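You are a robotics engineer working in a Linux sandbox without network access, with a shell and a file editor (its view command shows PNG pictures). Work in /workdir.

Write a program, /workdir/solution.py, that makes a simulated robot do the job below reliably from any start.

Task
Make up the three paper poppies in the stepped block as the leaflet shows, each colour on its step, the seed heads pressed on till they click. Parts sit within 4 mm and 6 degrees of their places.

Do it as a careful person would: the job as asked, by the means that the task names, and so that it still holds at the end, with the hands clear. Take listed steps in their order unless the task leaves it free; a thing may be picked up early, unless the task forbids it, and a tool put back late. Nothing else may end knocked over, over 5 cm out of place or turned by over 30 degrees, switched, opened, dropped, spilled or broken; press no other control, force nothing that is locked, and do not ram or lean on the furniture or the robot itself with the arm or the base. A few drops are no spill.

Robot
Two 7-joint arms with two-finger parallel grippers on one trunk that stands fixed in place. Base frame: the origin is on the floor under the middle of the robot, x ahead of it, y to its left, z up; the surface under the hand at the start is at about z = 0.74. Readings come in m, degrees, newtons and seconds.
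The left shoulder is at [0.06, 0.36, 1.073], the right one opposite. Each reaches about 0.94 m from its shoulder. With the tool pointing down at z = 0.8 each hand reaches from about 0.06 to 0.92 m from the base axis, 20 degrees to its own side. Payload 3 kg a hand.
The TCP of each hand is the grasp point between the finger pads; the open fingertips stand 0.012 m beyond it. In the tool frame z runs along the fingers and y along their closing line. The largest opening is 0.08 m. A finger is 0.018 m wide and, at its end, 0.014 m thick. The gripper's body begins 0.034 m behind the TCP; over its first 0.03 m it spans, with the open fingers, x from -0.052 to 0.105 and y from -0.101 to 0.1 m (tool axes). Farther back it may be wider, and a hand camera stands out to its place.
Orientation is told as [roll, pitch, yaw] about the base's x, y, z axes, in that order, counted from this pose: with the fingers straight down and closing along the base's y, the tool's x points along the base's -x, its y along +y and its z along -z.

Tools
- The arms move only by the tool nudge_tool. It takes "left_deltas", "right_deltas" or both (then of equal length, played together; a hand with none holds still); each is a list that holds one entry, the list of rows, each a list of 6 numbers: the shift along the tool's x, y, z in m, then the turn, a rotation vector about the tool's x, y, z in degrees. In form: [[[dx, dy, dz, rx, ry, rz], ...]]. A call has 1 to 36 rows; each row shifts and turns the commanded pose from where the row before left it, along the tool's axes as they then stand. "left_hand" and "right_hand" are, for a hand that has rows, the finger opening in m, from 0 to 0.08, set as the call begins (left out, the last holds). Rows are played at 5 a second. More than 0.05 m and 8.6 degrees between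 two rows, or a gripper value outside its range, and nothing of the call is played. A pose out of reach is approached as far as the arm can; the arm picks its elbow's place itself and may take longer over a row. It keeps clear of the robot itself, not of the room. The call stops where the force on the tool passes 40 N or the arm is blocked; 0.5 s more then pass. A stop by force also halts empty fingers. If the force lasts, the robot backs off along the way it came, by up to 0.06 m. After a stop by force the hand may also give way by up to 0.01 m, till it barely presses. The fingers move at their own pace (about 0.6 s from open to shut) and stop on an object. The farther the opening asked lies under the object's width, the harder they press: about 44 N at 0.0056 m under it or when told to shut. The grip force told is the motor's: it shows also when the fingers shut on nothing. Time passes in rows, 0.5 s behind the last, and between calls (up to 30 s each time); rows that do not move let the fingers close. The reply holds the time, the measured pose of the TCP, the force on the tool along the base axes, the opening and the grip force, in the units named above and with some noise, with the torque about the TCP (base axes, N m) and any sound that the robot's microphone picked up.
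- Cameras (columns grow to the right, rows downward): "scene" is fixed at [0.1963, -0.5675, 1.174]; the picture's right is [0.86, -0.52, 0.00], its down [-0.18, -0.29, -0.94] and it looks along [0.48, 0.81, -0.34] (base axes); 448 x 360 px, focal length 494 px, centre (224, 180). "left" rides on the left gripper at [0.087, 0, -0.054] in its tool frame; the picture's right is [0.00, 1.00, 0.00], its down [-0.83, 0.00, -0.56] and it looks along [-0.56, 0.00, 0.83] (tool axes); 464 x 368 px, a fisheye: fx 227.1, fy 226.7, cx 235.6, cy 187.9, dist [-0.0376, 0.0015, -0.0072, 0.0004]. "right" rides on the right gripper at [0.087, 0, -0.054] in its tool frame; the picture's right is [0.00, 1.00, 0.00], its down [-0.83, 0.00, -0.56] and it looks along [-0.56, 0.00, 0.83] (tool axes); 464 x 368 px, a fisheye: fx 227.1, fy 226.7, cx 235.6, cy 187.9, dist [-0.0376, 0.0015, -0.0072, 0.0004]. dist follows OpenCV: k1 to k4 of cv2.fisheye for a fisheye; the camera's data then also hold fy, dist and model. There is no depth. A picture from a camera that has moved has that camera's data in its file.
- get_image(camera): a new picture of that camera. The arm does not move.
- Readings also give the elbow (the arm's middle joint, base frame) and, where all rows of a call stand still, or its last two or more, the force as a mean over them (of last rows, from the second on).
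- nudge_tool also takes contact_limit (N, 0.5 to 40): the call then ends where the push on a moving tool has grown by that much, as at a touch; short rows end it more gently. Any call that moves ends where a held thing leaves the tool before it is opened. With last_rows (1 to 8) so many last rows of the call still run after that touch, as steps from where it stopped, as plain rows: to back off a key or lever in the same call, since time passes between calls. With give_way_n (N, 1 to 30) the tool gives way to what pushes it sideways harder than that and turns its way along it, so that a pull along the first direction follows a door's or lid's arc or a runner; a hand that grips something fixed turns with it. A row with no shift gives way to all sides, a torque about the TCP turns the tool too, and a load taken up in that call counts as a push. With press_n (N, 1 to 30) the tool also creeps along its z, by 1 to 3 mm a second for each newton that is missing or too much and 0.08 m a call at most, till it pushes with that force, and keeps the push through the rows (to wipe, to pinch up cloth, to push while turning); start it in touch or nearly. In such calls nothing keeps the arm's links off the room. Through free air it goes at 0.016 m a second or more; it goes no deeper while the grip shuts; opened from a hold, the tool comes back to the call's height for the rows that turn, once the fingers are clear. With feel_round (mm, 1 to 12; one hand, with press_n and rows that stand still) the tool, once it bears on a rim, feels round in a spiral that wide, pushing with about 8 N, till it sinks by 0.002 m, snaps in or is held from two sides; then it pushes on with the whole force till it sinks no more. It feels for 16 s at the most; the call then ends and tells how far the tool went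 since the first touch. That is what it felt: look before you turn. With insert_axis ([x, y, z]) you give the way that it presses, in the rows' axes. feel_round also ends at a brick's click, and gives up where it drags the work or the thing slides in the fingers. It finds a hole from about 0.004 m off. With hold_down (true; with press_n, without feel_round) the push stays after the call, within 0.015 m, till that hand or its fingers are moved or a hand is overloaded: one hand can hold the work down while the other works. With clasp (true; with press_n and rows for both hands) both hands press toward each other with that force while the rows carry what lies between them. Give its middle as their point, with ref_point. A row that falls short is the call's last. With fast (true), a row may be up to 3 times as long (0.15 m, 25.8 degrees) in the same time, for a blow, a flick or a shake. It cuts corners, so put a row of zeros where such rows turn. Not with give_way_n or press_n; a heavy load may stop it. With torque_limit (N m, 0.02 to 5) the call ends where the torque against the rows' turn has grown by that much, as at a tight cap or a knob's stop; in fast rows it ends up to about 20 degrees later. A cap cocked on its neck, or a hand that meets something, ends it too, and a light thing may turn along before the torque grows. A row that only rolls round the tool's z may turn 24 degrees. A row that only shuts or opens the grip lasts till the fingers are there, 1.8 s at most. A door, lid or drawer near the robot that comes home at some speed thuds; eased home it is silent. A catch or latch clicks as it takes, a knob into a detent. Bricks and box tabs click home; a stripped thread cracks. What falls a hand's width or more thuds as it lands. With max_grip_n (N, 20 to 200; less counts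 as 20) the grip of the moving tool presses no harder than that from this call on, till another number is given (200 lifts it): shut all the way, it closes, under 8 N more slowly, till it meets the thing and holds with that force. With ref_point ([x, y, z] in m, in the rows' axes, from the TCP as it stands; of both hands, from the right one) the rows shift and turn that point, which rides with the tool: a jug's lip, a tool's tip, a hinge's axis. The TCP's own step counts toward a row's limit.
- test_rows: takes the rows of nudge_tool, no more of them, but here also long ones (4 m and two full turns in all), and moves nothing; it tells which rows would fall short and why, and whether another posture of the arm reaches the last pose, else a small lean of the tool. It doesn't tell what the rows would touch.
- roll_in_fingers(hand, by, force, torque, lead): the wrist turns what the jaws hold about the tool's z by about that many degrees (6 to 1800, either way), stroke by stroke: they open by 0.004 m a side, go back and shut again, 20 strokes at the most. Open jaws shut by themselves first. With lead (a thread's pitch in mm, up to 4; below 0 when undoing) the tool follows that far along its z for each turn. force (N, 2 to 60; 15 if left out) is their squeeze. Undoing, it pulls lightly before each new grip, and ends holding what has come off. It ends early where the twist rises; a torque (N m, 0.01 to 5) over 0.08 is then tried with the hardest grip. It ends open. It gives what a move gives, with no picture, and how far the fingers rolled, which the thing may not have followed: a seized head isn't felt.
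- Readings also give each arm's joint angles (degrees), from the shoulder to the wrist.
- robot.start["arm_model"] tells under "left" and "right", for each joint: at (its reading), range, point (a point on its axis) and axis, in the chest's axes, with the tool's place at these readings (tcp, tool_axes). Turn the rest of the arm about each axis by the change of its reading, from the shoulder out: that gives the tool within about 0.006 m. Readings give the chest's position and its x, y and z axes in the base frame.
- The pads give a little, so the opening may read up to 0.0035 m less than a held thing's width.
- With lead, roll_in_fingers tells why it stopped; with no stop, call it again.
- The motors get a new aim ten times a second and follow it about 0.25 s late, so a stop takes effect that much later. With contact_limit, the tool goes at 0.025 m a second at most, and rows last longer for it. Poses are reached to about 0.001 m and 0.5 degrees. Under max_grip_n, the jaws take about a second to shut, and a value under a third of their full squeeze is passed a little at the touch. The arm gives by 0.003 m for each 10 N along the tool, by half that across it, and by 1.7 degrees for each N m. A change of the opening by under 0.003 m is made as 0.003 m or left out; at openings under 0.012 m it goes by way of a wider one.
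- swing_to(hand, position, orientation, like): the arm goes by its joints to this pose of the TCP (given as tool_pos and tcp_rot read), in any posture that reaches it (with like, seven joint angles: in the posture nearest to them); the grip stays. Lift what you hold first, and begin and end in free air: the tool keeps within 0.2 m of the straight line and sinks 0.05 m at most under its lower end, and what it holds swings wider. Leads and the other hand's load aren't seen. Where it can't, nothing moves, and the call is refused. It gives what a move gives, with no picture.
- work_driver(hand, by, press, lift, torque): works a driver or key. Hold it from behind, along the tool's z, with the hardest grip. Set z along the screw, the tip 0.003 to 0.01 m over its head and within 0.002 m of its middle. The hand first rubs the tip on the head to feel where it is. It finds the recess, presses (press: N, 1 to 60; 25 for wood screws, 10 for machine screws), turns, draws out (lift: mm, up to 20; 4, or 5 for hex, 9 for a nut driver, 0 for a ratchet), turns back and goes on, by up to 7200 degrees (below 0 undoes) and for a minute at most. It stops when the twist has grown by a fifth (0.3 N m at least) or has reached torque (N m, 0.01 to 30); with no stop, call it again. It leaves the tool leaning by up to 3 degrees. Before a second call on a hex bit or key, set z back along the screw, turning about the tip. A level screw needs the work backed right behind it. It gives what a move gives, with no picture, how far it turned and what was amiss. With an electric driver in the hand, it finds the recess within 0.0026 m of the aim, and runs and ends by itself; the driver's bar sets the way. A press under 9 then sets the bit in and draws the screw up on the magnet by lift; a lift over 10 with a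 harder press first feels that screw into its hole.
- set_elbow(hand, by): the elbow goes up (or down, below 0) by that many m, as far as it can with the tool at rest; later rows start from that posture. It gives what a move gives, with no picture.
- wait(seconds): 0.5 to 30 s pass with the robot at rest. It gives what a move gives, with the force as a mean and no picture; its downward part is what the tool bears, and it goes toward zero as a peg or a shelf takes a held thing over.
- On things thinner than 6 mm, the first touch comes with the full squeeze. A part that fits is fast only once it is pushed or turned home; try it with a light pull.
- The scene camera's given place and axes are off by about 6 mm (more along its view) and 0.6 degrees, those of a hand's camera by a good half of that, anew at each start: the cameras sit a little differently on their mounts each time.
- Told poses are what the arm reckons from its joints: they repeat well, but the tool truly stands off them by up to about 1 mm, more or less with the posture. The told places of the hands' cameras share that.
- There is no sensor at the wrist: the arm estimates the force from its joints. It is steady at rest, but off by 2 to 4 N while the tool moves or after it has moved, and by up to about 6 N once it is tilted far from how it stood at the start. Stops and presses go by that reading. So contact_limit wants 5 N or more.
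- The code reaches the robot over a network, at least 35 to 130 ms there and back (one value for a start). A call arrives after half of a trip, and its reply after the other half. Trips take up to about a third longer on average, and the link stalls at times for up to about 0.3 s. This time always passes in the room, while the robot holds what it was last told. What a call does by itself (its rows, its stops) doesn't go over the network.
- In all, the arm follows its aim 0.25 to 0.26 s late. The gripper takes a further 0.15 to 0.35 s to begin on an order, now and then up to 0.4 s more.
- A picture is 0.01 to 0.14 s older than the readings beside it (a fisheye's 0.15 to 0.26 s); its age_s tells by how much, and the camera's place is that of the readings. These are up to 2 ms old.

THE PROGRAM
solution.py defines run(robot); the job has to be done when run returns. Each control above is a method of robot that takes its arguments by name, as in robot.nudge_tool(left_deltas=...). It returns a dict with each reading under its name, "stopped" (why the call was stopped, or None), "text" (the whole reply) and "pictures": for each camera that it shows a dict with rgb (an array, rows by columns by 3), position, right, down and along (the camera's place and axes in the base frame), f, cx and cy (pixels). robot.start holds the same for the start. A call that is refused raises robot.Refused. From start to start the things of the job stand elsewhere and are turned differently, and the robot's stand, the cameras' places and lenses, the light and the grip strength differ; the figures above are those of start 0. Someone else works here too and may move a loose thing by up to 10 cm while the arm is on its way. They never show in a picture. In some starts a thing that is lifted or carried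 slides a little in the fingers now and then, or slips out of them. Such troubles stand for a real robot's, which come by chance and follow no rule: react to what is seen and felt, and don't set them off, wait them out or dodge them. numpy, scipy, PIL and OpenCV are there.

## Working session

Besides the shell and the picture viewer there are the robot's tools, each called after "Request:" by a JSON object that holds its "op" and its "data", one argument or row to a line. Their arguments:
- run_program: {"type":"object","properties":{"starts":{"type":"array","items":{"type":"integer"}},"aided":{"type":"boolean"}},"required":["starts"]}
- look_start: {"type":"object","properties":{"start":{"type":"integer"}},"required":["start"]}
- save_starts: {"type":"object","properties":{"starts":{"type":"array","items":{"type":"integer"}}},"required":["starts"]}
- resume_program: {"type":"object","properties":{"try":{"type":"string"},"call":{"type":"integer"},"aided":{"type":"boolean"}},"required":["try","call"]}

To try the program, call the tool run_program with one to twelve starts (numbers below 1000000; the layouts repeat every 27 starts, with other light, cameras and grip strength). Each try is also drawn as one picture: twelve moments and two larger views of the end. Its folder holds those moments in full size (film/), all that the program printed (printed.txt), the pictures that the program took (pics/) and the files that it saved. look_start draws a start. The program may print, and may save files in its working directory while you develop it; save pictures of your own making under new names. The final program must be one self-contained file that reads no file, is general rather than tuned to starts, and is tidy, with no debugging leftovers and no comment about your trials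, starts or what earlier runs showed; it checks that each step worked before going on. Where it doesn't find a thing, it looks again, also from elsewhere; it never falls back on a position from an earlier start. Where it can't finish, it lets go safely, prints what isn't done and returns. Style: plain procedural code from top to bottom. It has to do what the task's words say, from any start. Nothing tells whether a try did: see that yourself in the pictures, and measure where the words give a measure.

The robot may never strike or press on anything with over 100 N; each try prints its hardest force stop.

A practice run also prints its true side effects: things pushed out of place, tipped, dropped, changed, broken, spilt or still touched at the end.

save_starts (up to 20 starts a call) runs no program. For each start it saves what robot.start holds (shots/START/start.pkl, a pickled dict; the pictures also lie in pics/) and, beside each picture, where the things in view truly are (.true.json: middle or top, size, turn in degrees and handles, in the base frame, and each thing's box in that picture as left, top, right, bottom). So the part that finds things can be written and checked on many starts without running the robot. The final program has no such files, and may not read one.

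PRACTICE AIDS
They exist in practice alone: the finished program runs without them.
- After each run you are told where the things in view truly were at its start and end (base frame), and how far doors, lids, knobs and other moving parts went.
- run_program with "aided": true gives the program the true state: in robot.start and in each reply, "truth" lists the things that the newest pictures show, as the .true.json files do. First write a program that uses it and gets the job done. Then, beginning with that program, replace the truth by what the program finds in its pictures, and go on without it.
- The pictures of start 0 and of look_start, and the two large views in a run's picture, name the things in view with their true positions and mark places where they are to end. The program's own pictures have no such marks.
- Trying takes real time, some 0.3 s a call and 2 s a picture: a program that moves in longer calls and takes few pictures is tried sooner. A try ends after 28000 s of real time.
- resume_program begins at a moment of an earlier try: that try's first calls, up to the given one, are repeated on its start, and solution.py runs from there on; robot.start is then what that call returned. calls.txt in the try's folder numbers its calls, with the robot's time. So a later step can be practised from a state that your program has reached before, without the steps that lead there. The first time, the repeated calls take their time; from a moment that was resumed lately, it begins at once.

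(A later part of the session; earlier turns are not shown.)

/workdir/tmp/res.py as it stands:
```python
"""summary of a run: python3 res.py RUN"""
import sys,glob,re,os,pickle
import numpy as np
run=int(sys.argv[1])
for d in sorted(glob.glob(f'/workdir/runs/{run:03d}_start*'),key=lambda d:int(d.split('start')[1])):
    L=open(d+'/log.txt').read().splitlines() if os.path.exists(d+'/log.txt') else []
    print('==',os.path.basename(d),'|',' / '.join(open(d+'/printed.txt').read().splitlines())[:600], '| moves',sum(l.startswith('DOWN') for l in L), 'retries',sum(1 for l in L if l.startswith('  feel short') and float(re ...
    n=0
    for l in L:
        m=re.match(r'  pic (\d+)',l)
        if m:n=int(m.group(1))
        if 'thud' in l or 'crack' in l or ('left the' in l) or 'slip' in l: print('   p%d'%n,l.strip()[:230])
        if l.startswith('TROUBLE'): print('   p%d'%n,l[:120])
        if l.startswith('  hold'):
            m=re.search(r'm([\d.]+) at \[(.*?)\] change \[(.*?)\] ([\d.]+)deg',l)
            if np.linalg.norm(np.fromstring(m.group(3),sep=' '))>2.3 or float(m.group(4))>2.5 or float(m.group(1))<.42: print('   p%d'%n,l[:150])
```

Request:
{"op": "run_program", "data": {
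  "starts": [2,5,9,10,11,12,13,14,15,16,17,18],
  "aided": true
}}

```text
start 2: the program ran to its end; ended at 1111 s after 675 calls; force stops 0; side effects: none; picture: runs/020_start2/film.png
truly, at the start (base frame, m): stepped block middle [0.642, 0.259, 0.767], turned -98.0 degrees; poppy stem middle [0.772, 0.055, 0.814], turned -97.0 degrees; leaf collar middle [0.473, 0.33, 0.751], turned 64.0 degrees; large orange petal cup middle [0.664, -0.001, 0.754], turned -1.0 degrees; small orange petal cup middle [0.747, 0.267, 0.753], turned 95.0 degrees; poppy stem middle [0.766, 0.003, 0.814], turned -97.0 degrees; leaf collar middle [0.457, 0.089, 0.751], turned -24.0 degrees; large yellow petal cup middle [0.568, 0.503, 0.754], turned 25.0 degrees; small yellow petal cup middle [0.567, 0.061, 0.753], turned 162.0 degrees; poppy stem middle [0.759, -0.048, 0.814], turned -97.0 degrees; leaf collar middle [0.677, -0.11, 0.751], turned -3.0 degrees; large pink petal cup middle [0.727, 0.484, 0.754], turned -142.0 degrees; small pink petal cup middle [0.741, 0.179, 0.753], turned -93.0 degrees; seed head middle [0.81, -0.121, 0.749], turned 21.0 degrees; seed head middle [0.457, -0.045, 0.749], turned 69.0 degrees; seed head middle [0.654, 0.073, 0.749], turned 44.0 degrees
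truly, at the end (base frame, m): stepped block middle [0.642, 0.259, 0.767], turned -98.0 degrees; poppy stem middle [0.629, 0.166, 0.814], turned -45.0 degrees; leaf collar middle [0.629, 0.166, 0.807], turned 103.0 degrees; large orange petal cup middle [0.655, 0.353, 0.896], turned 6.0 degrees; small orange petal cup middle [0.655, 0.353, 0.903], turned -16.0 degrees; poppy stem middle [0.642, 0.259, 0.826], turned -76.0 degrees; leaf collar middle [0.642, 0.259, 0.819], turned 29.0 degrees; large yellow petal cup middle [0.642, 0.259, 0.884], turned 77.0 degrees; small yellow petal cup middle [0.642, 0.259, 0.891], turned 75.0 degrees; poppy stem middle [0.655, 0.353, 0.838], turned -106.0 degrees; leaf collar middle [0.655, 0.352, 0.831], turned -61.0 degrees; large pink petal cup middle [0.629, 0.166, 0.872], turned 80.0 degrees; small pink petal cup middle [0.629, 0.166, 0.879], turned -102.0 degrees; seed head middle [0.655, 0.353, 0.914], turned -62.0 degrees; seed head middle [0.629, 0.166, 0.89], turned -69.0 degrees; seed head middle [0.642, 0.259, 0.902], turned -63.0 degrees
the large yellow is not where it was; trying again
the yellow flower is not where it was; trying again
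the yellow flower is not where it was; trying again
The three poppies are made up.
cpu 48 pics 170 calls 441

start 5: the program ran to its end; ended at 952 s after 659 calls; force stops 0; side effects: poppy stem0 is still touched; picture: runs/020_start5/film.png
truly, at the start (base frame, m): stepped block middle [0.68, 0.242, 0.767], turned -85.0 degrees; poppy stem middle [0.809, 0.121, 0.814], turned -97.0 degrees; leaf collar middle [0.575, 0.375, 0.751], turned -95.0 degrees; large orange petal cup middle [0.664, -0.002, 0.754], turned -168.0 degrees; small orange petal cup middle [0.779, 0.492, 0.753], turned -52.0 degrees; poppy stem middle [0.803, 0.069, 0.814], turned -97.0 degrees; leaf collar middle [0.476, 0.515, 0.751], turned 66.0 degrees; large yellow petal cup middle [0.573, 0.628, 0.754], turned -169.0 degrees; small yellow petal cup middle [0.533, 0.206, 0.753], turned 174.0 degrees; poppy stem middle [0.796, 0.018, 0.814], turned -97.0 degrees; leaf collar middle [0.44, 0.158, 0.751], turned 99.0 degrees; large pink petal cup middle [0.648, 0.505, 0.754], turned -17.0 degrees; small pink petal cup middle [0.783, 0.251, 0.753], turned 32.0 degrees; seed head middle [0.516, 0.27, 0.749], turned 151.0 degrees; seed head middle [0.455, 0.369, 0.749], turned 58.0 degrees; seed head middle [0.87, -0.109, 0.749], turned 125.0 degrees
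truly, at the end (base frame, m): stepped block middle [0.68, 0.242, 0.767], turned -85.0 degrees; poppy stem middle [0.672, 0.247, 0.992], turned -142.0 degrees; leaf collar middle [0.368, 0.435, 0.751], turned -50.0 degrees; large orange petal cup middle [0.664, -0.002, 0.754], turned -168.0 degrees; small orange petal cup middle [0.779, 0.492, 0.753], turned -52.0 degrees; poppy stem middle [0.778, 0.251, 0.747], turned -149.0 degrees; leaf collar middle [0.476, 0.515, 0.751], turned 66.0 degrees; large yellow petal cup middle [0.573, 0.628, 0.754], turned -169.0 degrees; small yellow petal cup middle [0.533, 0.206, 0.753], turned 174.0 degrees; poppy stem middle [0.688, 0.148, 0.815], turned -74.0 degrees; leaf collar middle [0.44, 0.158, 0.751], turned 99.0 degrees; large pink petal cup middle [0.648, 0.505, 0.754], turned -17.0 degrees; small pink petal cup middle [0.511, -0.044, 0.753], turned -56.0 degrees; seed head middle [0.368, 0.267, 0.749], turned -2.0 degrees; seed head middle [0.534, 0.077, 0.749], turned 148.0 degrees; seed head middle [0.393, -0.191, 0.749], turned -170.0 degrees
the stem does not go on; trying again
the stem does not go on; trying again
the stem does not sit on the yellow flower; trying again
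the stem does not go on; trying again
Not done: the stem of the yellow flower and what comes after it.
cpu 55 pics 99 calls 514

start 9: the program ran to its end; ended at 799 s after 488 calls; force stops 0; side effects: none; picture: runs/020_start9/film.png
truly, at the start (base frame, m): stepped block middle [0.67, 0.309, 0.767], turned -91.0 degrees; poppy stem middle [0.762, 0.022, 0.814], turned -74.0 degrees; leaf collar middle [0.547, 0.265, 0.751], turned -93.0 degrees; large orange petal cup middle [0.552, 0.026, 0.754], turned -175.0 degrees; small orange petal cup middle [0.466, 0.345, 0.753], turned -102.0 degrees; poppy stem middle [0.776, -0.028, 0.814], turned -74.0 degrees; leaf collar middle [0.817, 0.184, 0.751], turned 113.0 degrees; large yellow petal cup middle [0.539, 0.498, 0.754], turned 17.0 degrees; small yellow petal cup middle [0.534, 0.142, 0.753], turned 81.0 degrees; poppy stem middle [0.79, -0.078, 0.814], turned -74.0 degrees; leaf collar middle [0.455, -0.097, 0.751], turned -9.0 degrees; large pink petal cup middle [0.784, 0.441, 0.754], turned -144.0 degrees; small pink petal cup middle [0.786, 0.293, 0.753], turned 29.0 degrees; seed head middle [0.591, 0.235, 0.749], turned -21.0 degrees; seed head middle [0.448, 0.188, 0.749], turned 139.0 degrees; seed head middle [0.434, 0.269, 0.749], turned -16.0 degrees
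truly, at the end (base frame, m): stepped block middle [0.67, 0.309, 0.767], turned -91.0 degrees; poppy stem middle [0.669, 0.215, 0.814], turned -43.0 degrees; leaf collar middle [0.669, 0.214, 0.807], turned -69.0 degrees; large orange petal cup middle [0.552, 0.026, 0.754], turned -175.0 degrees; small orange petal cup middle [0.466, 0.345, 0.753], turned -102.0 degrees; poppy stem middle [0.67, 0.309, 0.826], turned -76.0 degrees; leaf collar middle [0.67, 0.309, 0.819], turned 36.0 degrees; large yellow petal cup middle [0.539, 0.498, 0.754], turned 17.0 degrees; small yellow petal cup middle [0.534, 0.142, 0.753], turned 81.0 degrees; poppy stem middle [0.671, 0.403, 0.839], turned -60.0 degrees; leaf collar middle [0.5, -0.145, 0.751], turned -2.0 degrees; large pink petal cup middle [0.536, 0.652, 0.754], turned -144.0 degrees; small pink petal cup middle [0.392, 0.461, 0.753], turned -16.0 degrees; seed head middle [0.416, -0.284, 0.749], turned -150.0 degrees; seed head middle [0.448, 0.188, 0.749], turned 139.0 degrees; seed head middle [0.368, -0.186, 0.749], turned 119.0 degrees
the collar is not where it was; trying again
no hand can get at the collar; trying again
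no hand can get at the collar; trying again
no hand can get at the collar; trying again
Not done: the collar of the orange flower and what comes after it.
cpu 61 pics 145 calls 278

start 10: the program crashed; ended at 910 s after 584 calls; force stops 0; side effects: none; picture: runs/020_start10/film.png
truly, at the start (base frame, m): stepped block middle [0.693, 0.251, 0.767], turned -91.0 degrees; poppy stem middle [0.775, 0.138, 0.814], turned -89.0 degrees; leaf collar middle [0.541, 0.487, 0.751], turned -63.0 degrees; large orange petal cup middle [0.453, 0.06, 0.754], turned 98.0 degrees; small orange petal cup middle [0.588, 0.261, 0.753], turned 177.0 degrees; poppy stem middle [0.776, 0.086, 0.814], turned -89.0 degrees; leaf collar middle [0.503, 0.317, 0.751], turned 91.0 degrees; large yellow petal cup middle [0.398, 0.559, 0.754], turned 105.0 degrees; small yellow petal cup middle [0.789, 0.247, 0.753], turned -48.0 degrees; poppy stem middle [0.776, 0.034, 0.814], turned -89.0 degrees; leaf collar middle [0.555, 0.054, 0.751], turned -102.0 degrees; large pink petal cup middle [0.769, 0.542, 0.754], turned -108.0 degrees; small pink petal cup middle [0.81, 0.408, 0.753], turned 78.0 degrees; seed head middle [0.848, 0.094, 0.749], turned -117.0 degrees; seed head middle [0.614, 0.064, 0.749], turned 109.0 degrees; seed head middle [0.643, 0.473, 0.749], turned 75.0 degrees
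truly, at the end (base frame, m): stepped block middle [0.693, 0.251, 0.767], turned -91.0 degrees; poppy stem middle [0.69, 0.158, 0.815], turned -91.0 degrees; leaf collar middle [0.541, 0.487, 0.751], turned -63.0 degrees; large orange petal cup middle [0.453, 0.06, 0.754], turned 98.0 degrees; small orange petal cup middle [0.441, 0.195, 0.753], turned 131.0 degrees; poppy stem middle [0.693, 0.237, 0.789], turned 51.0 degrees; leaf collar middle [0.503, 0.317, 0.751], turned 91.0 degrees; large yellow petal cup middle [0.398, 0.559, 0.754], turned 105.0 degrees; small yellow petal cup middle [0.585, 0.604, 0.753], turned -93.0 degrees; poppy stem middle [0.692, 0.251, 0.827], turned -91.0 degrees; leaf collar middle [0.555, 0.054, 0.751], turned -102.0 degrees; large pink petal cup middle [0.769, 0.542, 0.754], turned -108.0 degrees; small pink petal cup middle [0.537, 0.725, 0.753], turned 131.0 degrees; seed head middle [0.438, -0.238, 0.749], turned -117.0 degrees; seed head middle [0.418, -0.09, 0.749], turned 18.0 degrees; seed head middle [0.37, 0.316, 0.749], turned -15.0 degrees
the stem does not go on; trying again
the stem does not go on; trying again
the stem does not sit on the yellow flower; trying again
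no stem is within reach; trying again
Traceback (most recent call last):
  File "solution.py", line 1130, in g
    r = f(*a, **k)
  File "solution.py", line 1104, in run
    add_part(job, kind, step)
    ~~~~~~~~^^^^^^^^^^^^^^^^^
  File "solution.py", line 1072, in add_part
    survey(job)
    ~~~~~~^^^^^
  File "solution.py", line 1130, in g
    r = f(*a, **k)
  File "solution.py", line 785, in survey
    job['loose'] = find_loose(job, views)
                   ~~~~~~~~~~^^^^^^^^^^^^
  File "solution.py", line 770, in find_loose
    for pose, match in detect(kind, views):
                       ~~~~~~^^^^^^^^^^^^^
  File "solution.py", line 332, in detect
    found = [fit(SHAPES[kind], frame([*place, TABLE + 0.006]), nearest_views(views, frame([*place, TABLE + 0.07])),
             ~~~^^^^^^^^^^^^^^^^^^^^^^^^^^^^^^^^^^^^^^^^^^^^^^^^^^^^^^^^^^^^^^^^^^^^^^^^^^^^^^^^^^^^^^^^^^^^^^^^^^^
  File "solution.py", line 1130, in g
    r = f(*a, **k)
  File "solution.py", line 250, in fit
    points, normals, _, offset = map(np.concatenate, zip(*(edges(shape, pose, view, max(span, 2.5))
    ^^^^^^^^^^^^^^^^^^^^^^^^^^
ValueError: not enough values to unpack (expected 4, got 0)

start 11: the program ran to its end; ended at 703 s after 421 calls; force stops 2, the hardest at 115 N; side effects: kit leaflet was pushed out of place; picture: runs/020_start11/film.png
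truly, at the start (base frame, m): stepped block middle [0.687, 0.257, 0.767], turned -76.0 degrees; poppy stem middle [0.808, 0.017, 0.814], turned -89.0 degrees; leaf collar middle [0.419, 0.289, 0.751], turned -85.0 degrees; large orange petal cup middle [0.468, -0.008, 0.754], turned -124.0 degrees; small orange petal cup middle [0.718, 0.505, 0.753], turned 115.0 degrees; poppy stem middle [0.808, -0.035, 0.814], turned -89.0 degrees; leaf collar middle [0.539, 0.24, 0.751], turned -107.0 degrees; large yellow petal cup middle [0.547, 0.626, 0.754], turned -2.0 degrees; small yellow petal cup middle [0.708, -0.083, 0.753], turned -129.0 degrees; poppy stem middle [0.809, -0.087, 0.814], turned -89.0 degrees; leaf collar middle [0.412, 0.164, 0.751], turned -16.0 degrees; large pink petal cup middle [0.541, 0.363, 0.754], turned -177.0 degrees; small pink petal cup middle [0.812, 0.451, 0.753], turned -103.0 degrees; seed head middle [0.601, -0.083, 0.749], turned 74.0 degrees; seed head middle [0.565, 0.071, 0.749], turned 126.0 degrees; seed head middle [0.707, 0.037, 0.749], turned 87.0 degrees
truly, at the end (base frame, m): stepped block middle [0.687, 0.257, 0.767], turned -76.0 degrees; poppy stem middle [0.71, 0.165, 0.815], turned -120.0 degrees; leaf collar middle [0.419, 0.289, 0.751], turned -85.0 degrees; large orange petal cup middle [0.468, -0.008, 0.754], turned -124.0 degrees; small orange petal cup middle [0.788, 0.369, 0.753], turned 151.0 degrees; poppy stem middle [0.615, 0.096, 0.747], turned -80.0 degrees; leaf collar middle [0.539, 0.24, 0.751], turned -107.0 degrees; large yellow petal cup middle [0.547, 0.626, 0.754], turned -2.0 degrees; small yellow petal cup middle [0.708, -0.083, 0.753], turned -129.0 degrees; poppy stem middle [0.809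, -0.087, 0.814], turned -89.0 degrees; leaf collar middle [0.412, 0.164, 0.751], turned -16.0 degrees; large pink petal cup middle [0.541, 0.363, 0.754], turned -177.0 degrees; small pink petal cup middle [0.834, 0.407, 0.753], turned -104.0 degrees; seed head middle [0.601, -0.083, 0.749], turned 74.0 degrees; seed head middle [0.559, 0.067, 0.749], turned -143.0 degrees; seed head middle [0.707, 0.037, 0.749], turned 87.0 degrees
the stem does not go on; trying again
the stem does not sit on the yellow flower; trying again
the left hand did not get there: stopped in row 3 (left hand): the force on the tool passed its limit at 115 N (the readings are from after the stop); the commanded pose is now the measured one; trying again
the left hand did not get there: stopped in row 4 (left hand): the force on the tool passed its limit at 109 N (the readings are from after the stop); the commanded pose is now the measured one; trying again
Not done: the stem of the yellow flower and what comes after it.
cpu 81 pics 122 calls 260

start 12: the program ran to its end; ended at 540 s after 315 calls; force stops 0; side effects: none; picture: runs/020_start12/film.png
truly, at the start (base frame, m): stepped block middle [0.665, 0.3, 0.767], turned -90.0 degrees; poppy stem middle [0.77, 0.085, 0.814], turned -75.0 degrees; leaf collar middle [0.45, 0.426, 0.751], turned -72.0 degrees; large orange petal cup middle [0.536, -0.022, 0.754], turned 139.0 degrees; small orange petal cup middle [0.786, 0.456, 0.753], turned -9.0 degrees; poppy stem middle [0.784, 0.035, 0.814], turned -75.0 degrees; leaf collar middle [0.595, 0.371, 0.751], turned -92.0 degrees; large yellow petal cup middle [0.459, 0.548, 0.754], turned 146.0 degrees; small yellow petal cup middle [0.811, 0.195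, 0.753], turned -162.0 degrees; poppy stem middle [0.797, -0.015, 0.814], turned -75.0 degrees; leaf collar middle [0.585, 0.109, 0.751], turned -15.0 degrees; large pink petal cup middle [0.673, 0.519, 0.754], turned -18.0 degrees; small pink petal cup middle [0.759, 0.356, 0.753], turned 32.0 degrees; seed head middle [0.425, 0.122, 0.749], turned 3.0 degrees; seed head middle [0.545, 0.367, 0.749], turned 33.0 degrees; seed head middle [0.459, 0.325, 0.749], turned 162.0 degrees
truly, at the end (base frame, m): stepped block middle [0.665, 0.3, 0.767], turned -90.0 degrees; poppy stem middle [0.665, 0.206, 0.814], turned -45.0 degrees; leaf collar middle [0.665, 0.206, 0.807], turned -70.0 degrees; large orange petal cup middle [0.536, -0.022, 0.754], turned 139.0 degrees; small orange petal cup middle [0.786, 0.456, 0.753], turned -9.0 degrees; poppy stem middle [0.665, 0.3, 0.826], turned -75.0 degrees; leaf collar middle [0.595, 0.371, 0.751], turned -92.0 degrees; large yellow petal cup middle [0.459, 0.548, 0.754], turned 146.0 degrees; small yellow petal cup middle [0.681, -0.042, 0.753], turned 153.0 degrees; poppy stem middle [0.665, 0.394, 0.839], turned -60.0 degrees; leaf collar middle [0.664, 0.3, 0.819], turned -143.0 degrees; large pink petal cup middle [0.673, 0.519, 0.754], turned -18.0 degrees; small pink petal cup middle [0.56, 0.652, 0.753], turned 32.0 degrees; seed head middle [0.425, 0.122, 0.749], turned 3.0 degrees; seed head middle [0.367, 0.246, 0.749], turned 100.0 degrees; seed head middle [0.391, 0.001, 0.749], turned -173.0 degrees
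no collar is within reach; trying again
no collar is within reach; trying again
no collar is within reach; trying again
no collar is within reach; trying again
Not done: the collar of the orange flower and what comes after it.
cpu 32 pics 86 calls 198

start 13: the program ran to its end; ended at 609 s after 381 calls; force stops 0; side effects: none; picture: runs/020_start13/film.png
truly, at the start (base frame, m): stepped block middle [0.66, 0.288, 0.767], turned -89.0 degrees; poppy stem middle [0.808, 0.021, 0.814], turned -92.0 degrees; leaf collar middle [0.476, 0.357, 0.751], turned -32.0 degrees; large orange petal cup middle [0.666, -0.046, 0.754], turned 71.0 degrees; small orange petal cup middle [0.787, 0.374, 0.753], turned 140.0 degrees; poppy stem middle [0.806, -0.031, 0.814], turned -92.0 degrees; leaf collar middle [0.544, 0.245, 0.751], turned -11.0 degrees; large yellow petal cup middle [0.501, 0.488, 0.754], turned -112.0 degrees; small yellow petal cup middle [0.746, 0.141, 0.753], turned -85.0 degrees; poppy stem middle [0.804, -0.083, 0.814], turned -92.0 degrees; leaf collar middle [0.534, 0.163, 0.751], turned 167.0 degrees; large pink petal cup middle [0.776, 0.494, 0.754], turned -14.0 degrees; small pink petal cup middle [0.781, 0.264, 0.753], turned 88.0 degrees; seed head middle [0.512, -0.029, 0.749], turned 114.0 degrees; seed head middle [0.707, 0.072, 0.749], turned 146.0 degrees; seed head middle [0.509, 0.105, 0.749], turned 16.0 degrees
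truly, at the end (base frame, m): stepped block middle [0.66, 0.288, 0.767], turned -89.0 degrees; poppy stem middle [0.662, 0.194, 0.814], turned -108.0 degrees; leaf collar middle [0.661, 0.194, 0.807], turned -68.0 degrees; large orange petal cup middle [0.666, -0.046, 0.754], turned 71.0 degrees; small orange petal cup middle [0.538, 0.627, 0.753], turned 140.0 degrees; poppy stem middle [0.66, 0.288, 0.826], turned -76.0 degrees; leaf collar middle [0.66, 0.288, 0.819], turned -142.0 degrees; large yellow petal cup middle [0.501, 0.488, 0.754], turned -112.0 degrees; small yellow petal cup middle [0.393, 0.146, 0.753], turned -130.0 degrees; poppy stem middle [0.658, 0.382, 0.839], turned -100.0 degrees; leaf collar middle [0.396, 0.284, 0.752], turned 140.0 degrees; large pink petal cup middle [0.776, 0.494, 0.754], turned -14.0 degrees; small pink petal cup middle [0.381, 0.248, 0.753], turned 33.0 degrees; seed head middle [0.512, -0.029, 0.749], turned 114.0 degrees; seed head middle [0.416, 0.031, 0.749], turned 164.0 degrees; seed head middle [0.509, 0.105, 0.749], turned 16.0 degrees
the collar does not sit in the hand as it should; trying again
the collar does not sit in the hand as it should; trying again
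the collar does not sit in the hand as it should; trying again
the left hand did not get there: stopped in row 11 (left hand): the held thing left the tool; the commanded pose is now the measured one; trying again
the collar is not in the hand
Not done: the collar of the orange flower and what comes after it.
cpu 48 pics 102 calls 250

start 14: the program ran to its end; ended at 734 s after 438 calls; force stops 0; side effects: poppy inner2 is still touched; picture: runs/020_start14/film.png
truly, at the start (base frame, m): stepped block middle [0.652, 0.278, 0.767], turned 96.0 degrees; poppy stem middle [0.772, 0.04, 0.814], turned -91.0 degrees; leaf collar middle [0.691, 0.491, 0.751], turned 101.0 degrees; large orange petal cup middle [0.664, -0.054, 0.754], turned -90.0 degrees; small orange petal cup middle [0.803, 0.344, 0.753], turned 48.0 degrees; poppy stem middle [0.771, -0.012, 0.814], turned -91.0 degrees; leaf collar middle [0.482, 0.359, 0.751], turned -131.0 degrees; large yellow petal cup middle [0.505, 0.485, 0.754], turned -30.0 degrees; small yellow petal cup middle [0.414, 0.184, 0.753], turned -63.0 degrees; poppy stem middle [0.77, -0.064, 0.814], turned -91.0 degrees; leaf collar middle [0.579, 0.087, 0.751], turned -175.0 degrees; large pink petal cup middle [0.789, 0.499, 0.754], turned -17.0 degrees; small pink petal cup middle [0.534, -0.048, 0.753], turned -34.0 degrees; seed head middle [0.556, 0.149, 0.749], turned 10.0 degrees; seed head middle [0.855, -0.016, 0.749], turned 22.0 degrees; seed head middle [0.374, -0.064, 0.749], turned 143.0 degrees
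truly, at the end (base frame, m): stepped block middle [0.652, 0.278, 0.767], turned 96.0 degrees; poppy stem middle [0.642, 0.372, 0.814], turned -55.0 degrees; leaf collar middle [0.663, 0.184, 0.831], turned -50.0 degrees; large orange petal cup middle [0.663, 0.184, 0.896], turned -87.0 degrees; small orange petal cup middle [0.538, 0.629, 0.753], turned 99.0 degrees; poppy stem middle [0.652, 0.278, 0.826], turned -70.0 degrees; leaf collar middle [0.642, 0.372, 0.807], turned -62.0 degrees; large yellow petal cup middle [0.652, 0.278, 0.884], turned -86.0 degrees; small yellow petal cup middle [0.414, 0.184, 0.753], turned -63.0 degrees; poppy stem middle [0.663, 0.185, 0.838], turned -84.0 degrees; leaf collar middle [0.652, 0.278, 0.819], turned 44.0 degrees; large pink petal cup middle [0.642, 0.372, 0.872], turned -161.0 degrees; small pink petal cup middle [0.185, 0.8, 1.014], turned 90.0 degrees; seed head middle [0.44, 0.053, 0.749], turned -15.0 degrees; seed head middle [0.855, -0.016, 0.749], turned 22.0 degrees; seed head middle [0.374, -0.064, 0.749], turned 143.0 degrees
the collar is not where it was; trying again
the left hand did not get there: stopped in row 5 (left hand): the held thing left the tool; the commanded pose is now the measured one; trying again
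the small pink is not in the hand
the pink flower is not where it was; trying again
the pink flower is not where it was; trying again
the pink flower is not where it was; trying again
Not done: the small pink of the pink flower and what comes after it.
cpu 38 pics 120 calls 267

start 15: the program ran to its end; ended at 886 s after 574 calls; force stops 0; side effects: none; picture: runs/020_start15/film.png
truly, at the start (base frame, m): stepped block middle [0.405, 0.386, 0.767], turned -89.0 degrees; poppy stem middle [0.814, 0.233, 0.814], turned -91.0 degrees; leaf collar middle [0.548, 0.38, 0.751], turned -73.0 degrees; large orange petal cup middle [0.546, 0.257, 0.754], turned 27.0 degrees; small orange petal cup middle [0.665, 0.527, 0.753], turned 117.0 degrees; poppy stem middle [0.813, 0.181, 0.814], turned -91.0 degrees; leaf collar middle [0.687, 0.216, 0.751], turned 17.0 degrees; large yellow petal cup middle [0.555, 0.585, 0.754], turned -8.0 degrees; small yellow petal cup middle [0.782, 0.002, 0.753], turned 11.0 degrees; poppy stem middle [0.811, 0.129, 0.814], turned -91.0 degrees; leaf collar middle [0.682, 0.008, 0.751], turned -84.0 degrees; large pink petal cup middle [0.79, 0.569, 0.754], turned 2.0 degrees; small pink petal cup middle [0.751, 0.469, 0.753], turned -7.0 degrees; seed head middle [0.754, 0.105, 0.749], turned -71.0 degrees; seed head middle [0.739, 0.338, 0.749], turned -68.0 degrees; seed head middle [0.654, 0.394, 0.749], turned -153.0 degrees
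truly, at the end (base frame, m): stepped block middle [0.405, 0.386, 0.767], turned -89.0 degrees; poppy stem middle [0.404, 0.48, 0.838], turned -109.0 degrees; leaf collar middle [0.403, 0.481, 0.831], turned -54.0 degrees; large orange petal cup middle [0.404, 0.481, 0.896], turned 87.0 degrees; small orange petal cup middle [0.404, 0.48, 0.903], turned 86.0 degrees; poppy stem middle [0.405, 0.386, 0.826], turned 179.0 degrees; leaf collar middle [0.405, 0.386, 0.819], turned 37.0 degrees; large yellow petal cup middle [0.405, 0.386, 0.884], turned -56.0 degrees; small yellow petal cup middle [0.405, 0.386, 0.891], turned -4.0 degrees; poppy stem middle [0.406, 0.292, 0.814], turned -58.0 degrees; leaf collar middle [0.405, 0.292, 0.807], turned -70.0 degrees; large pink petal cup middle [0.405, 0.292, 0.872], turned 15.0 degrees; small pink petal cup middle [0.406, 0.292, 0.879], turned -93.0 degrees; seed head middle [0.405, 0.386, 0.902], turned -38.0 degrees; seed head middle [0.404, 0.48, 0.914], turned -41.0 degrees; seed head middle [0.406, 0.292, 0.89], turned -60.0 degrees
The three poppies are made up.
cpu 42 pics 132 calls 396

start 16: the program ran to its end; ended at 1203 s after 688 calls; force stops 0; side effects: none; picture: runs/020_start16/film.png
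truly, at the start (base frame, m): stepped block middle [0.686, 0.207, 0.767], turned -91.0 degrees; poppy stem middle [0.814, 0.045, 0.814], turned -96.0 degrees; leaf collar middle [0.452, 0.299, 0.751], turned -72.0 degrees; large orange petal cup middle [0.685, -0.071, 0.754], turned 39.0 degrees; small orange petal cup middle [0.81, 0.432, 0.753], turned -40.0 degrees; poppy stem middle [0.808, -0.007, 0.814], turned -96.0 degrees; leaf collar middle [0.503, 0.511, 0.751], turned -88.0 degrees; large yellow petal cup middle [0.585, 0.488, 0.754], turned 10.0 degrees; small yellow petal cup middle [0.774, 0.217, 0.753], turned 172.0 degrees; poppy stem middle [0.803, -0.058, 0.814], turned -96.0 degrees; leaf collar middle [0.473, 0.215, 0.751], turned -12.0 degrees; large pink petal cup middle [0.707, 0.436, 0.754], turned -4.0 degrees; small pink petal cup middle [0.789, 0.326, 0.753], turned 177.0 degrees; seed head middle [0.55, 0.398, 0.749], turned -50.0 degrees; seed head middle [0.554, 0.218, 0.749], turned 92.0 degrees; seed head middle [0.55, 0.06, 0.749], turned -123.0 degrees
truly, at the end (base frame, m): stepped block middle [0.686, 0.207, 0.767], turned -91.0 degrees; poppy stem middle [0.635, 0.12, 0.769], turned -100.0 degrees; leaf collar middle [0.452, 0.299, 0.751], turned -72.0 degrees; large orange petal cup middle [0.685, -0.071, 0.754], turned 39.0 degrees; small orange petal cup middle [0.81, 0.432, 0.753], turned -40.0 degrees; poppy stem middle [0.684, 0.113, 0.815], turned -96.0 degrees; leaf collar middle [0.503, 0.511, 0.751], turned -88.0 degrees; large yellow petal cup middle [0.585, 0.488, 0.754], turned 10.0 degrees; small yellow petal cup middle [0.393, 0.436, 0.753], turned 172.0 degrees; poppy stem middle [0.686, 0.207, 0.827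], turned -113.0 degrees; leaf collar middle [0.473, 0.215, 0.751], turned -12.0 degrees; large pink petal cup middle [0.707, 0.436, 0.754], turned -4.0 degrees; small pink petal cup middle [0.562, 0.628, 0.753], turned 178.0 degrees; seed head middle [0.365, 0.148, 0.749], turned -141.0 degrees; seed head middle [0.442, 0.05, 0.749], turned -44.0 degrees; seed head middle [0.538, -0.043, 0.749], turned 78.0 degrees
the stem does not go on; trying again
the stem does not sit on the pink flower; trying again
no stem is within reach; trying again
no stem is within reach; trying again
no stem is within reach; trying again
no stem is within reach; trying again
Not done: the stem of the orange flower and what comes after it.
cpu 133 pics 208 calls 420

start 17: the program ran to its end; ended at 855 s after 556 calls; force stops 0; side effects: none; picture: runs/020_start17/film.png
truly, at the start (base frame, m): stepped block middle [0.683, 0.312, 0.767], turned -87.0 degrees; poppy stem middle [0.801, 0.123, 0.814], turned -89.0 degrees; leaf collar middle [0.472, 0.453, 0.751], turned 17.0 degrees; large orange petal cup middle [0.569, 0.133, 0.754], turned -6.0 degrees; small orange petal cup middle [0.795, 0.449, 0.753], turned -62.0 degrees; poppy stem middle [0.802, 0.071, 0.814], turned -89.0 degrees; leaf collar middle [0.44, 0.07, 0.751], turned -75.0 degrees; large yellow petal cup middle [0.41, 0.325, 0.754], turned -127.0 degrees; small yellow petal cup middle [0.58, 0.237, 0.753], turned 180.0 degrees; poppy stem middle [0.802, 0.019, 0.814], turned -89.0 degrees; leaf collar middle [0.711, 0.055, 0.751], turned 100.0 degrees; large pink petal cup middle [0.636, 0.525, 0.754], turned 9.0 degrees; small pink petal cup middle [0.783, 0.309, 0.753], turned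 94.0 degrees; seed head middle [0.614, -0.038, 0.749], turned -99.0 degrees; seed head middle [0.642, 0.05, 0.749], turned 180.0 degrees; seed head middle [0.74, -0.081, 0.749], turned 155.0 degrees
truly, at the end (base frame, m): stepped block middle [0.683, 0.312, 0.767], turned -87.0 degrees; poppy stem middle [0.687, 0.219, 0.814], turned -176.0 degrees; leaf collar middle [0.683, 0.312, 0.819], turned -137.0 degrees; large orange petal cup middle [0.677, 0.407, 0.896], turned 88.0 degrees; small orange petal cup middle [0.677, 0.407, 0.903], turned -93.0 degrees; poppy stem middle [0.683, 0.312, 0.826], turned -68.0 degrees; leaf collar middle [0.687, 0.218, 0.807], turned -65.0 degrees; large yellow petal cup middle [0.682, 0.313, 0.884], turned -123.0 degrees; small yellow petal cup middle [0.683, 0.313, 0.891], turned 80.0 degrees; poppy stem middle [0.678, 0.407, 0.838], turned -81.0 degrees; leaf collar middle [0.677, 0.406, 0.831], turned 129.0 degrees; large pink petal cup middle [0.687, 0.219, 0.872], turned 15.0 degrees; small pink petal cup middle [0.687, 0.218, 0.879], turned 0.0 degrees; seed head middle [0.678, 0.407, 0.914], turned -75.0 degrees; seed head middle [0.683, 0.313, 0.902], turned -41.0 degrees; seed head middle [0.687, 0.219, 0.89], turned -70.0 degrees
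no hand can get at the head; trying again
The three poppies are made up.
cpu 29 pics 121 calls 389

start 18: the program ran to its end; ended at 849 s after 550 calls; force stops 0; side effects: none; picture: runs/020_start18/film.png
truly, at the start (base frame, m): stepped block middle [0.665, 0.25, 0.767], turned -90.0 degrees; poppy stem middle [0.713, 0.054, 0.814], turned -96.0 degrees; leaf collar middle [0.771, 0.344, 0.751], turned 116.0 degrees; large orange petal cup middle [0.516, 0.108, 0.754], turned 116.0 degrees; small orange petal cup middle [0.792, 0.455, 0.753], turned -60.0 degrees; poppy stem middle [0.707, 0.002, 0.814], turned -96.0 degrees; leaf collar middle [0.451, 0.359, 0.751], turned 48.0 degrees; large yellow petal cup middle [0.528, 0.59, 0.754], turned 85.0 degrees; small yellow petal cup middle [0.799, 0.155, 0.753], turned -136.0 degrees; poppy stem middle [0.701, -0.049, 0.814], turned -96.0 degrees; leaf collar middle [0.536, 0.478, 0.751], turned 25.0 degrees; large pink petal cup middle [0.666, 0.47, 0.754], turned -7.0 degrees; small pink petal cup middle [0.818, 0.247, 0.753], turned -87.0 degrees; seed head middle [0.574, 0.219, 0.749], turned -73.0 degrees; seed head middle [0.539, 0.294, 0.749], turned 41.0 degrees; seed head middle [0.568, 0.013, 0.749], turned -40.0 degrees
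truly, at the end (base frame, m): stepped block middle [0.665, 0.25, 0.767], turned -90.0 degrees; poppy stem middle [0.665, 0.156, 0.814], turned -94.0 degrees; leaf collar middle [0.665, 0.157, 0.807], turned 110.0 degrees; large orange petal cup middle [0.665, 0.345, 0.896], turned 87.0 degrees; small orange petal cup middle [0.665, 0.344, 0.903], turned -97.0 degrees; poppy stem middle [0.665, 0.25, 0.826], turned -72.0 degrees; leaf collar middle [0.665, 0.345, 0.831], turned 125.0 degrees; large yellow petal cup middle [0.665, 0.25, 0.884], turned 13.0 degrees; small yellow petal cup middle [0.665, 0.25, 0.891], turned 172.0 degrees; poppy stem middle [0.665, 0.344, 0.838], turned -65.0 degrees; leaf collar middle [0.665, 0.25, 0.819], turned -140.0 degrees; large pink petal cup middle [0.665, 0.156, 0.872], turned 12.0 degrees; small pink petal cup middle [0.664, 0.156, 0.879], turned -3.0 degrees; seed head middle [0.665, 0.25, 0.902], turned -71.0 degrees; seed head middle [0.665, 0.156, 0.89], turned -51.0 degrees; seed head middle [0.665, 0.344, 0.914], turned -46.0 degrees
The three poppies are made up.
cpu 29 pics 113 calls 402
```

```bash
cd /workdir; python3 tmp/res.py 20 | cut -c1-260
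```

```text
== 020_start2 | the large yellow is not where it was; trying again / the yellow flower is not where it was; trying again / the yellow flower is not where it was; trying again / The three poppies are made up. / cpu 48 pics 170 calls 441 | moves 4 retries 0
   p73 TROUBLE the large yellow is not where it was match 0.0
   p88 TROUBLE the yellow flower is not where it was match 0.0
   p101 TROUBLE the yellow flower is not where it was match 0.0
== 020_start5 | the stem does not go on; trying again / the stem does not go on; trying again / the stem does not sit on the yellow flower; trying again / the stem does not go on; trying again / Not done: the stem of the yellow flower and what comes after it. 
   p35 TROUBLE the stem does not go on match 1.0
   p48   hold stem m0.92 at [ 40.2  -0.1 103.5] change [19.5 -0.1 -4.3] 10.4deg est-true [ 1.7 -0.1 -2.8] tilt 10.6/16 yaw -86/-173.0
   p48 TROUBLE the stem does not go on match 1.0
   p62 TROUBLE the stem does not sit on the yellow flower match 0.0
   p99 TROUBLE the stem does not go on match 1.0
== 020_start9 | the collar is not where it was; trying again / no hand can get at the collar; trying again / no hand can get at the collar; trying again / no hand can get at the collar; trying again / Not done: the collar of the orange flower and what comes af
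   p49   hold collar m0.93 at [ 0.8  0.1 19.2] change [ 0.6  0.1 -0.1] 3.0deg est-true [-0.  -0.4  0.1] tilt 2.9/4 yaw 99/-81.0
   p57 TROUBLE the collar is not where it was match 0.0
   p79 TROUBLE no hand can get at the collar match 0.9417989417989417
   p112 TROUBLE no hand can get at the collar match 0.9696969696969697
   p145 TROUBLE no hand can get at the collar match 0.9545454545454546
== 020_start10 | the stem does not go on; trying again / the stem does not go on; trying again / the stem does not sit on the yellow flower; trying again / no stem is within reach; trying again / Traceback (most recent call last): /   File "<frozen runpy>", li
   p35 TROUBLE the stem does not go on match 1.0
   p48   hold stem m0.93 at [ 15.8  -0.4 112.9] change [17.2 -0.4  1.7] 8.9deg est-true [ 0.8 -0.7 -1.8] tilt 8.8/12 yaw 14/-76.0
   p48 TROUBLE the stem does not go on match 1.0
   p61   hold stem m0.37 at [ 17.5   0.3 112.9] change [ 1.7  0.3 -0. ] 0.9deg est-true [ 7.7 -8.  -5.8] tilt 0.9/20 yaw 29/-61.0
   p62 TROUBLE the stem does not sit on the yellow flower match 0.1927710843373494
   p103 TROUBLE no stem is within reach match 0.875
== 020_start11 | the stem does not go on; trying again / the stem does not sit on the yellow flower; trying again / the left hand did not get there: stopped in row 3 (left hand): the force on the tool passed its limit at 115 N (the readings are from after the 
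   p20 TROUBLE the stem does not go on match 1.0
   p55   hold stem m0.41 at [ 38.   -0.1 103.8] change [ 0.2 -0.1 -0.1] 0.2deg est-true [13.9 -7.7 -5. ] tilt 0.1/29 yaw 14/-78.0
   p56 TROUBLE the stem does not sit on the yellow flower match 0.0
   p89 TROUBLE the left hand did not get there: stopped in row 3 (left hand): the force on the tool passed its limit at 115 N (
   p122 TROUBLE the left hand did not get there: stopped in row 4 (left hand): the force on the tool passed its limit at 109 N (
== 020_start12 | no collar is within reach; trying again / no collar is within reach; trying again / no collar is within reach; trying again / no collar is within reach; trying again / Not done: the collar of the orange flower and what comes after it. / cpu 32
   p53 TROUBLE no collar is within reach match 0.6824324324324325
   p64 TROUBLE no collar is within reach match 0.8698630136986302
   p75 TROUBLE no collar is within reach match 0.8881118881118881
   p86 TROUBLE no collar is within reach match 0.8561643835616438
== 020_start13 | the collar does not sit in the hand as it should; trying again / the collar does not sit in the hand as it should; trying again / the collar does not sit in the hand as it should; trying again / the left hand did not get there: stopped in row 
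   p64   hold collar m0.76 at [ 0.1 -0.1 21.6] change [ 0.5 -0.1  3.1] 0.2deg est-true [-0.2  0.2  0.4] tilt 0.2/0 yaw -77/-77.0
   p76 TROUBLE the collar does not sit in the hand as it should match 0.15151515151515152
   p89 TROUBLE the collar does not sit in the hand as it should match 0.17045454545454544
   p102 TROUBLE the collar does not sit in the hand as it should match 0.25650557620817843
   p102 t=607 l n=11 move [ 419.3  301.1 1049.9] [-0.1, -0.1, -0.3] F [2.3, -0.6, -0.1] op 0.0082 stopped in row 11 (left hand): the held thing left the tool; the commanded pose is now the measured one ['heard: thud']
   p102 TROUBLE the left hand did not get there: stopped in row 11 (left hand): the held thing left the tool; the commanded pose is now the measured one match 0.25650557620817843
   p102 TROUBLE the left hand did not get there: stopped in row 11 (left hand): the held thing left the tool; the commanded pose
   p102 TROUBLE the collar is not in the hand match 0.25650557620817843
== 020_start14 | the collar is not where it was; trying again / the left hand did not get there: stopped in row 5 (left hand): the held thing left the tool; the commanded pose is now the measured one; trying again / the small pink is not in the hand / the pink
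   p33 TROUBLE the collar is not where it was match 0.005747126436781609
   p61   hold collar m0.83 at [ 0.8  0.  22.2] change [0.8 0.  3.3] 2.8deg est-true [-0.4  0.4  0.2] tilt 2.7/3 yaw -41/-41.0
   p79 t=511 l n=6 move [534.1 -48.3 804.1] [0.1, 0.0, -90.0] F [-0.9, 1.5, 0.8] op 0.0371 stopped in row 5 (left hand): the held thing left the tool; the commanded pose is now the measured one
   p79 TROUBLE the left hand did not get there: stopped in row 5 (left hand): the held thing left the tool; the commanded pose is now the measured one match 0.9154518950437318
   p79 TROUBLE the left hand did not get there: stopped in row 5 (left hand): the held thing left the tool; the commanded pose 
   p79 TROUBLE the small pink is not in the hand match 0.9154518950437318
   p94 TROUBLE the pink flower is not where it was match 0.0
   p107 TROUBLE the pink flower is not where it was match 0.0
   p120 TROUBLE the pink flower is not where it was match 0.0
== 020_start15 | The three poppies are made up. / cpu 42 pics 132 calls 396 | moves 4 retries 3
== 020_start16 | the stem does not go on; trying again / the stem does not sit on the pink flower; trying again / no stem is within reach; trying again / no stem is within reach; trying again / no stem is within reach; trying again / no stem is within reach; t
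   p52   hold stem m0.94 at [ 37.7  -0.6 104.6] change [-2.  -0.6  1.6] 1.3deg est-true [-1.   0.1 -0.7] tilt 1.1/0 yaw -16/-112.0
   p52 TROUBLE the stem does not go on match 1.0
   p65   hold stem m0.40 at [ 40.1   1.6 104.2] change [ 2.4  1.6 -0.5] 1.5deg est-true [ 8.4 -8.5 -4.8] tilt 1.6/24 yaw -16/-120.0
   p66 TROUBLE the stem does not sit on the pink flower match 0.0
   p109 TROUBLE no stem is within reach match 0.9357798165137615
   p142 TROUBLE no stem is within reach match 0.7310344827586207
   p175 TROUBLE no stem is within reach match 0.8424657534246576
   p208 TROUBLE no stem is within reach match 0.7959183673469388
== 020_start17 | no hand can get at the head; trying again / The three poppies are made up. / cpu 29 pics 121 calls 389 | moves 4 retries 2
   p55   hold collar m0.94 at [ 0.8 -0.  18.5] change [ 0.9 -0.  -0.2] 4.2deg est-true [-0.7 -0.4  0. ] tilt 3.9/4 yaw -55/125.0
   p94 TROUBLE no hand can get at the head match 0.74
== 020_start18 | The three poppies are made up. / cpu 29 pics 113 calls 402 | moves 5 retries 5
```

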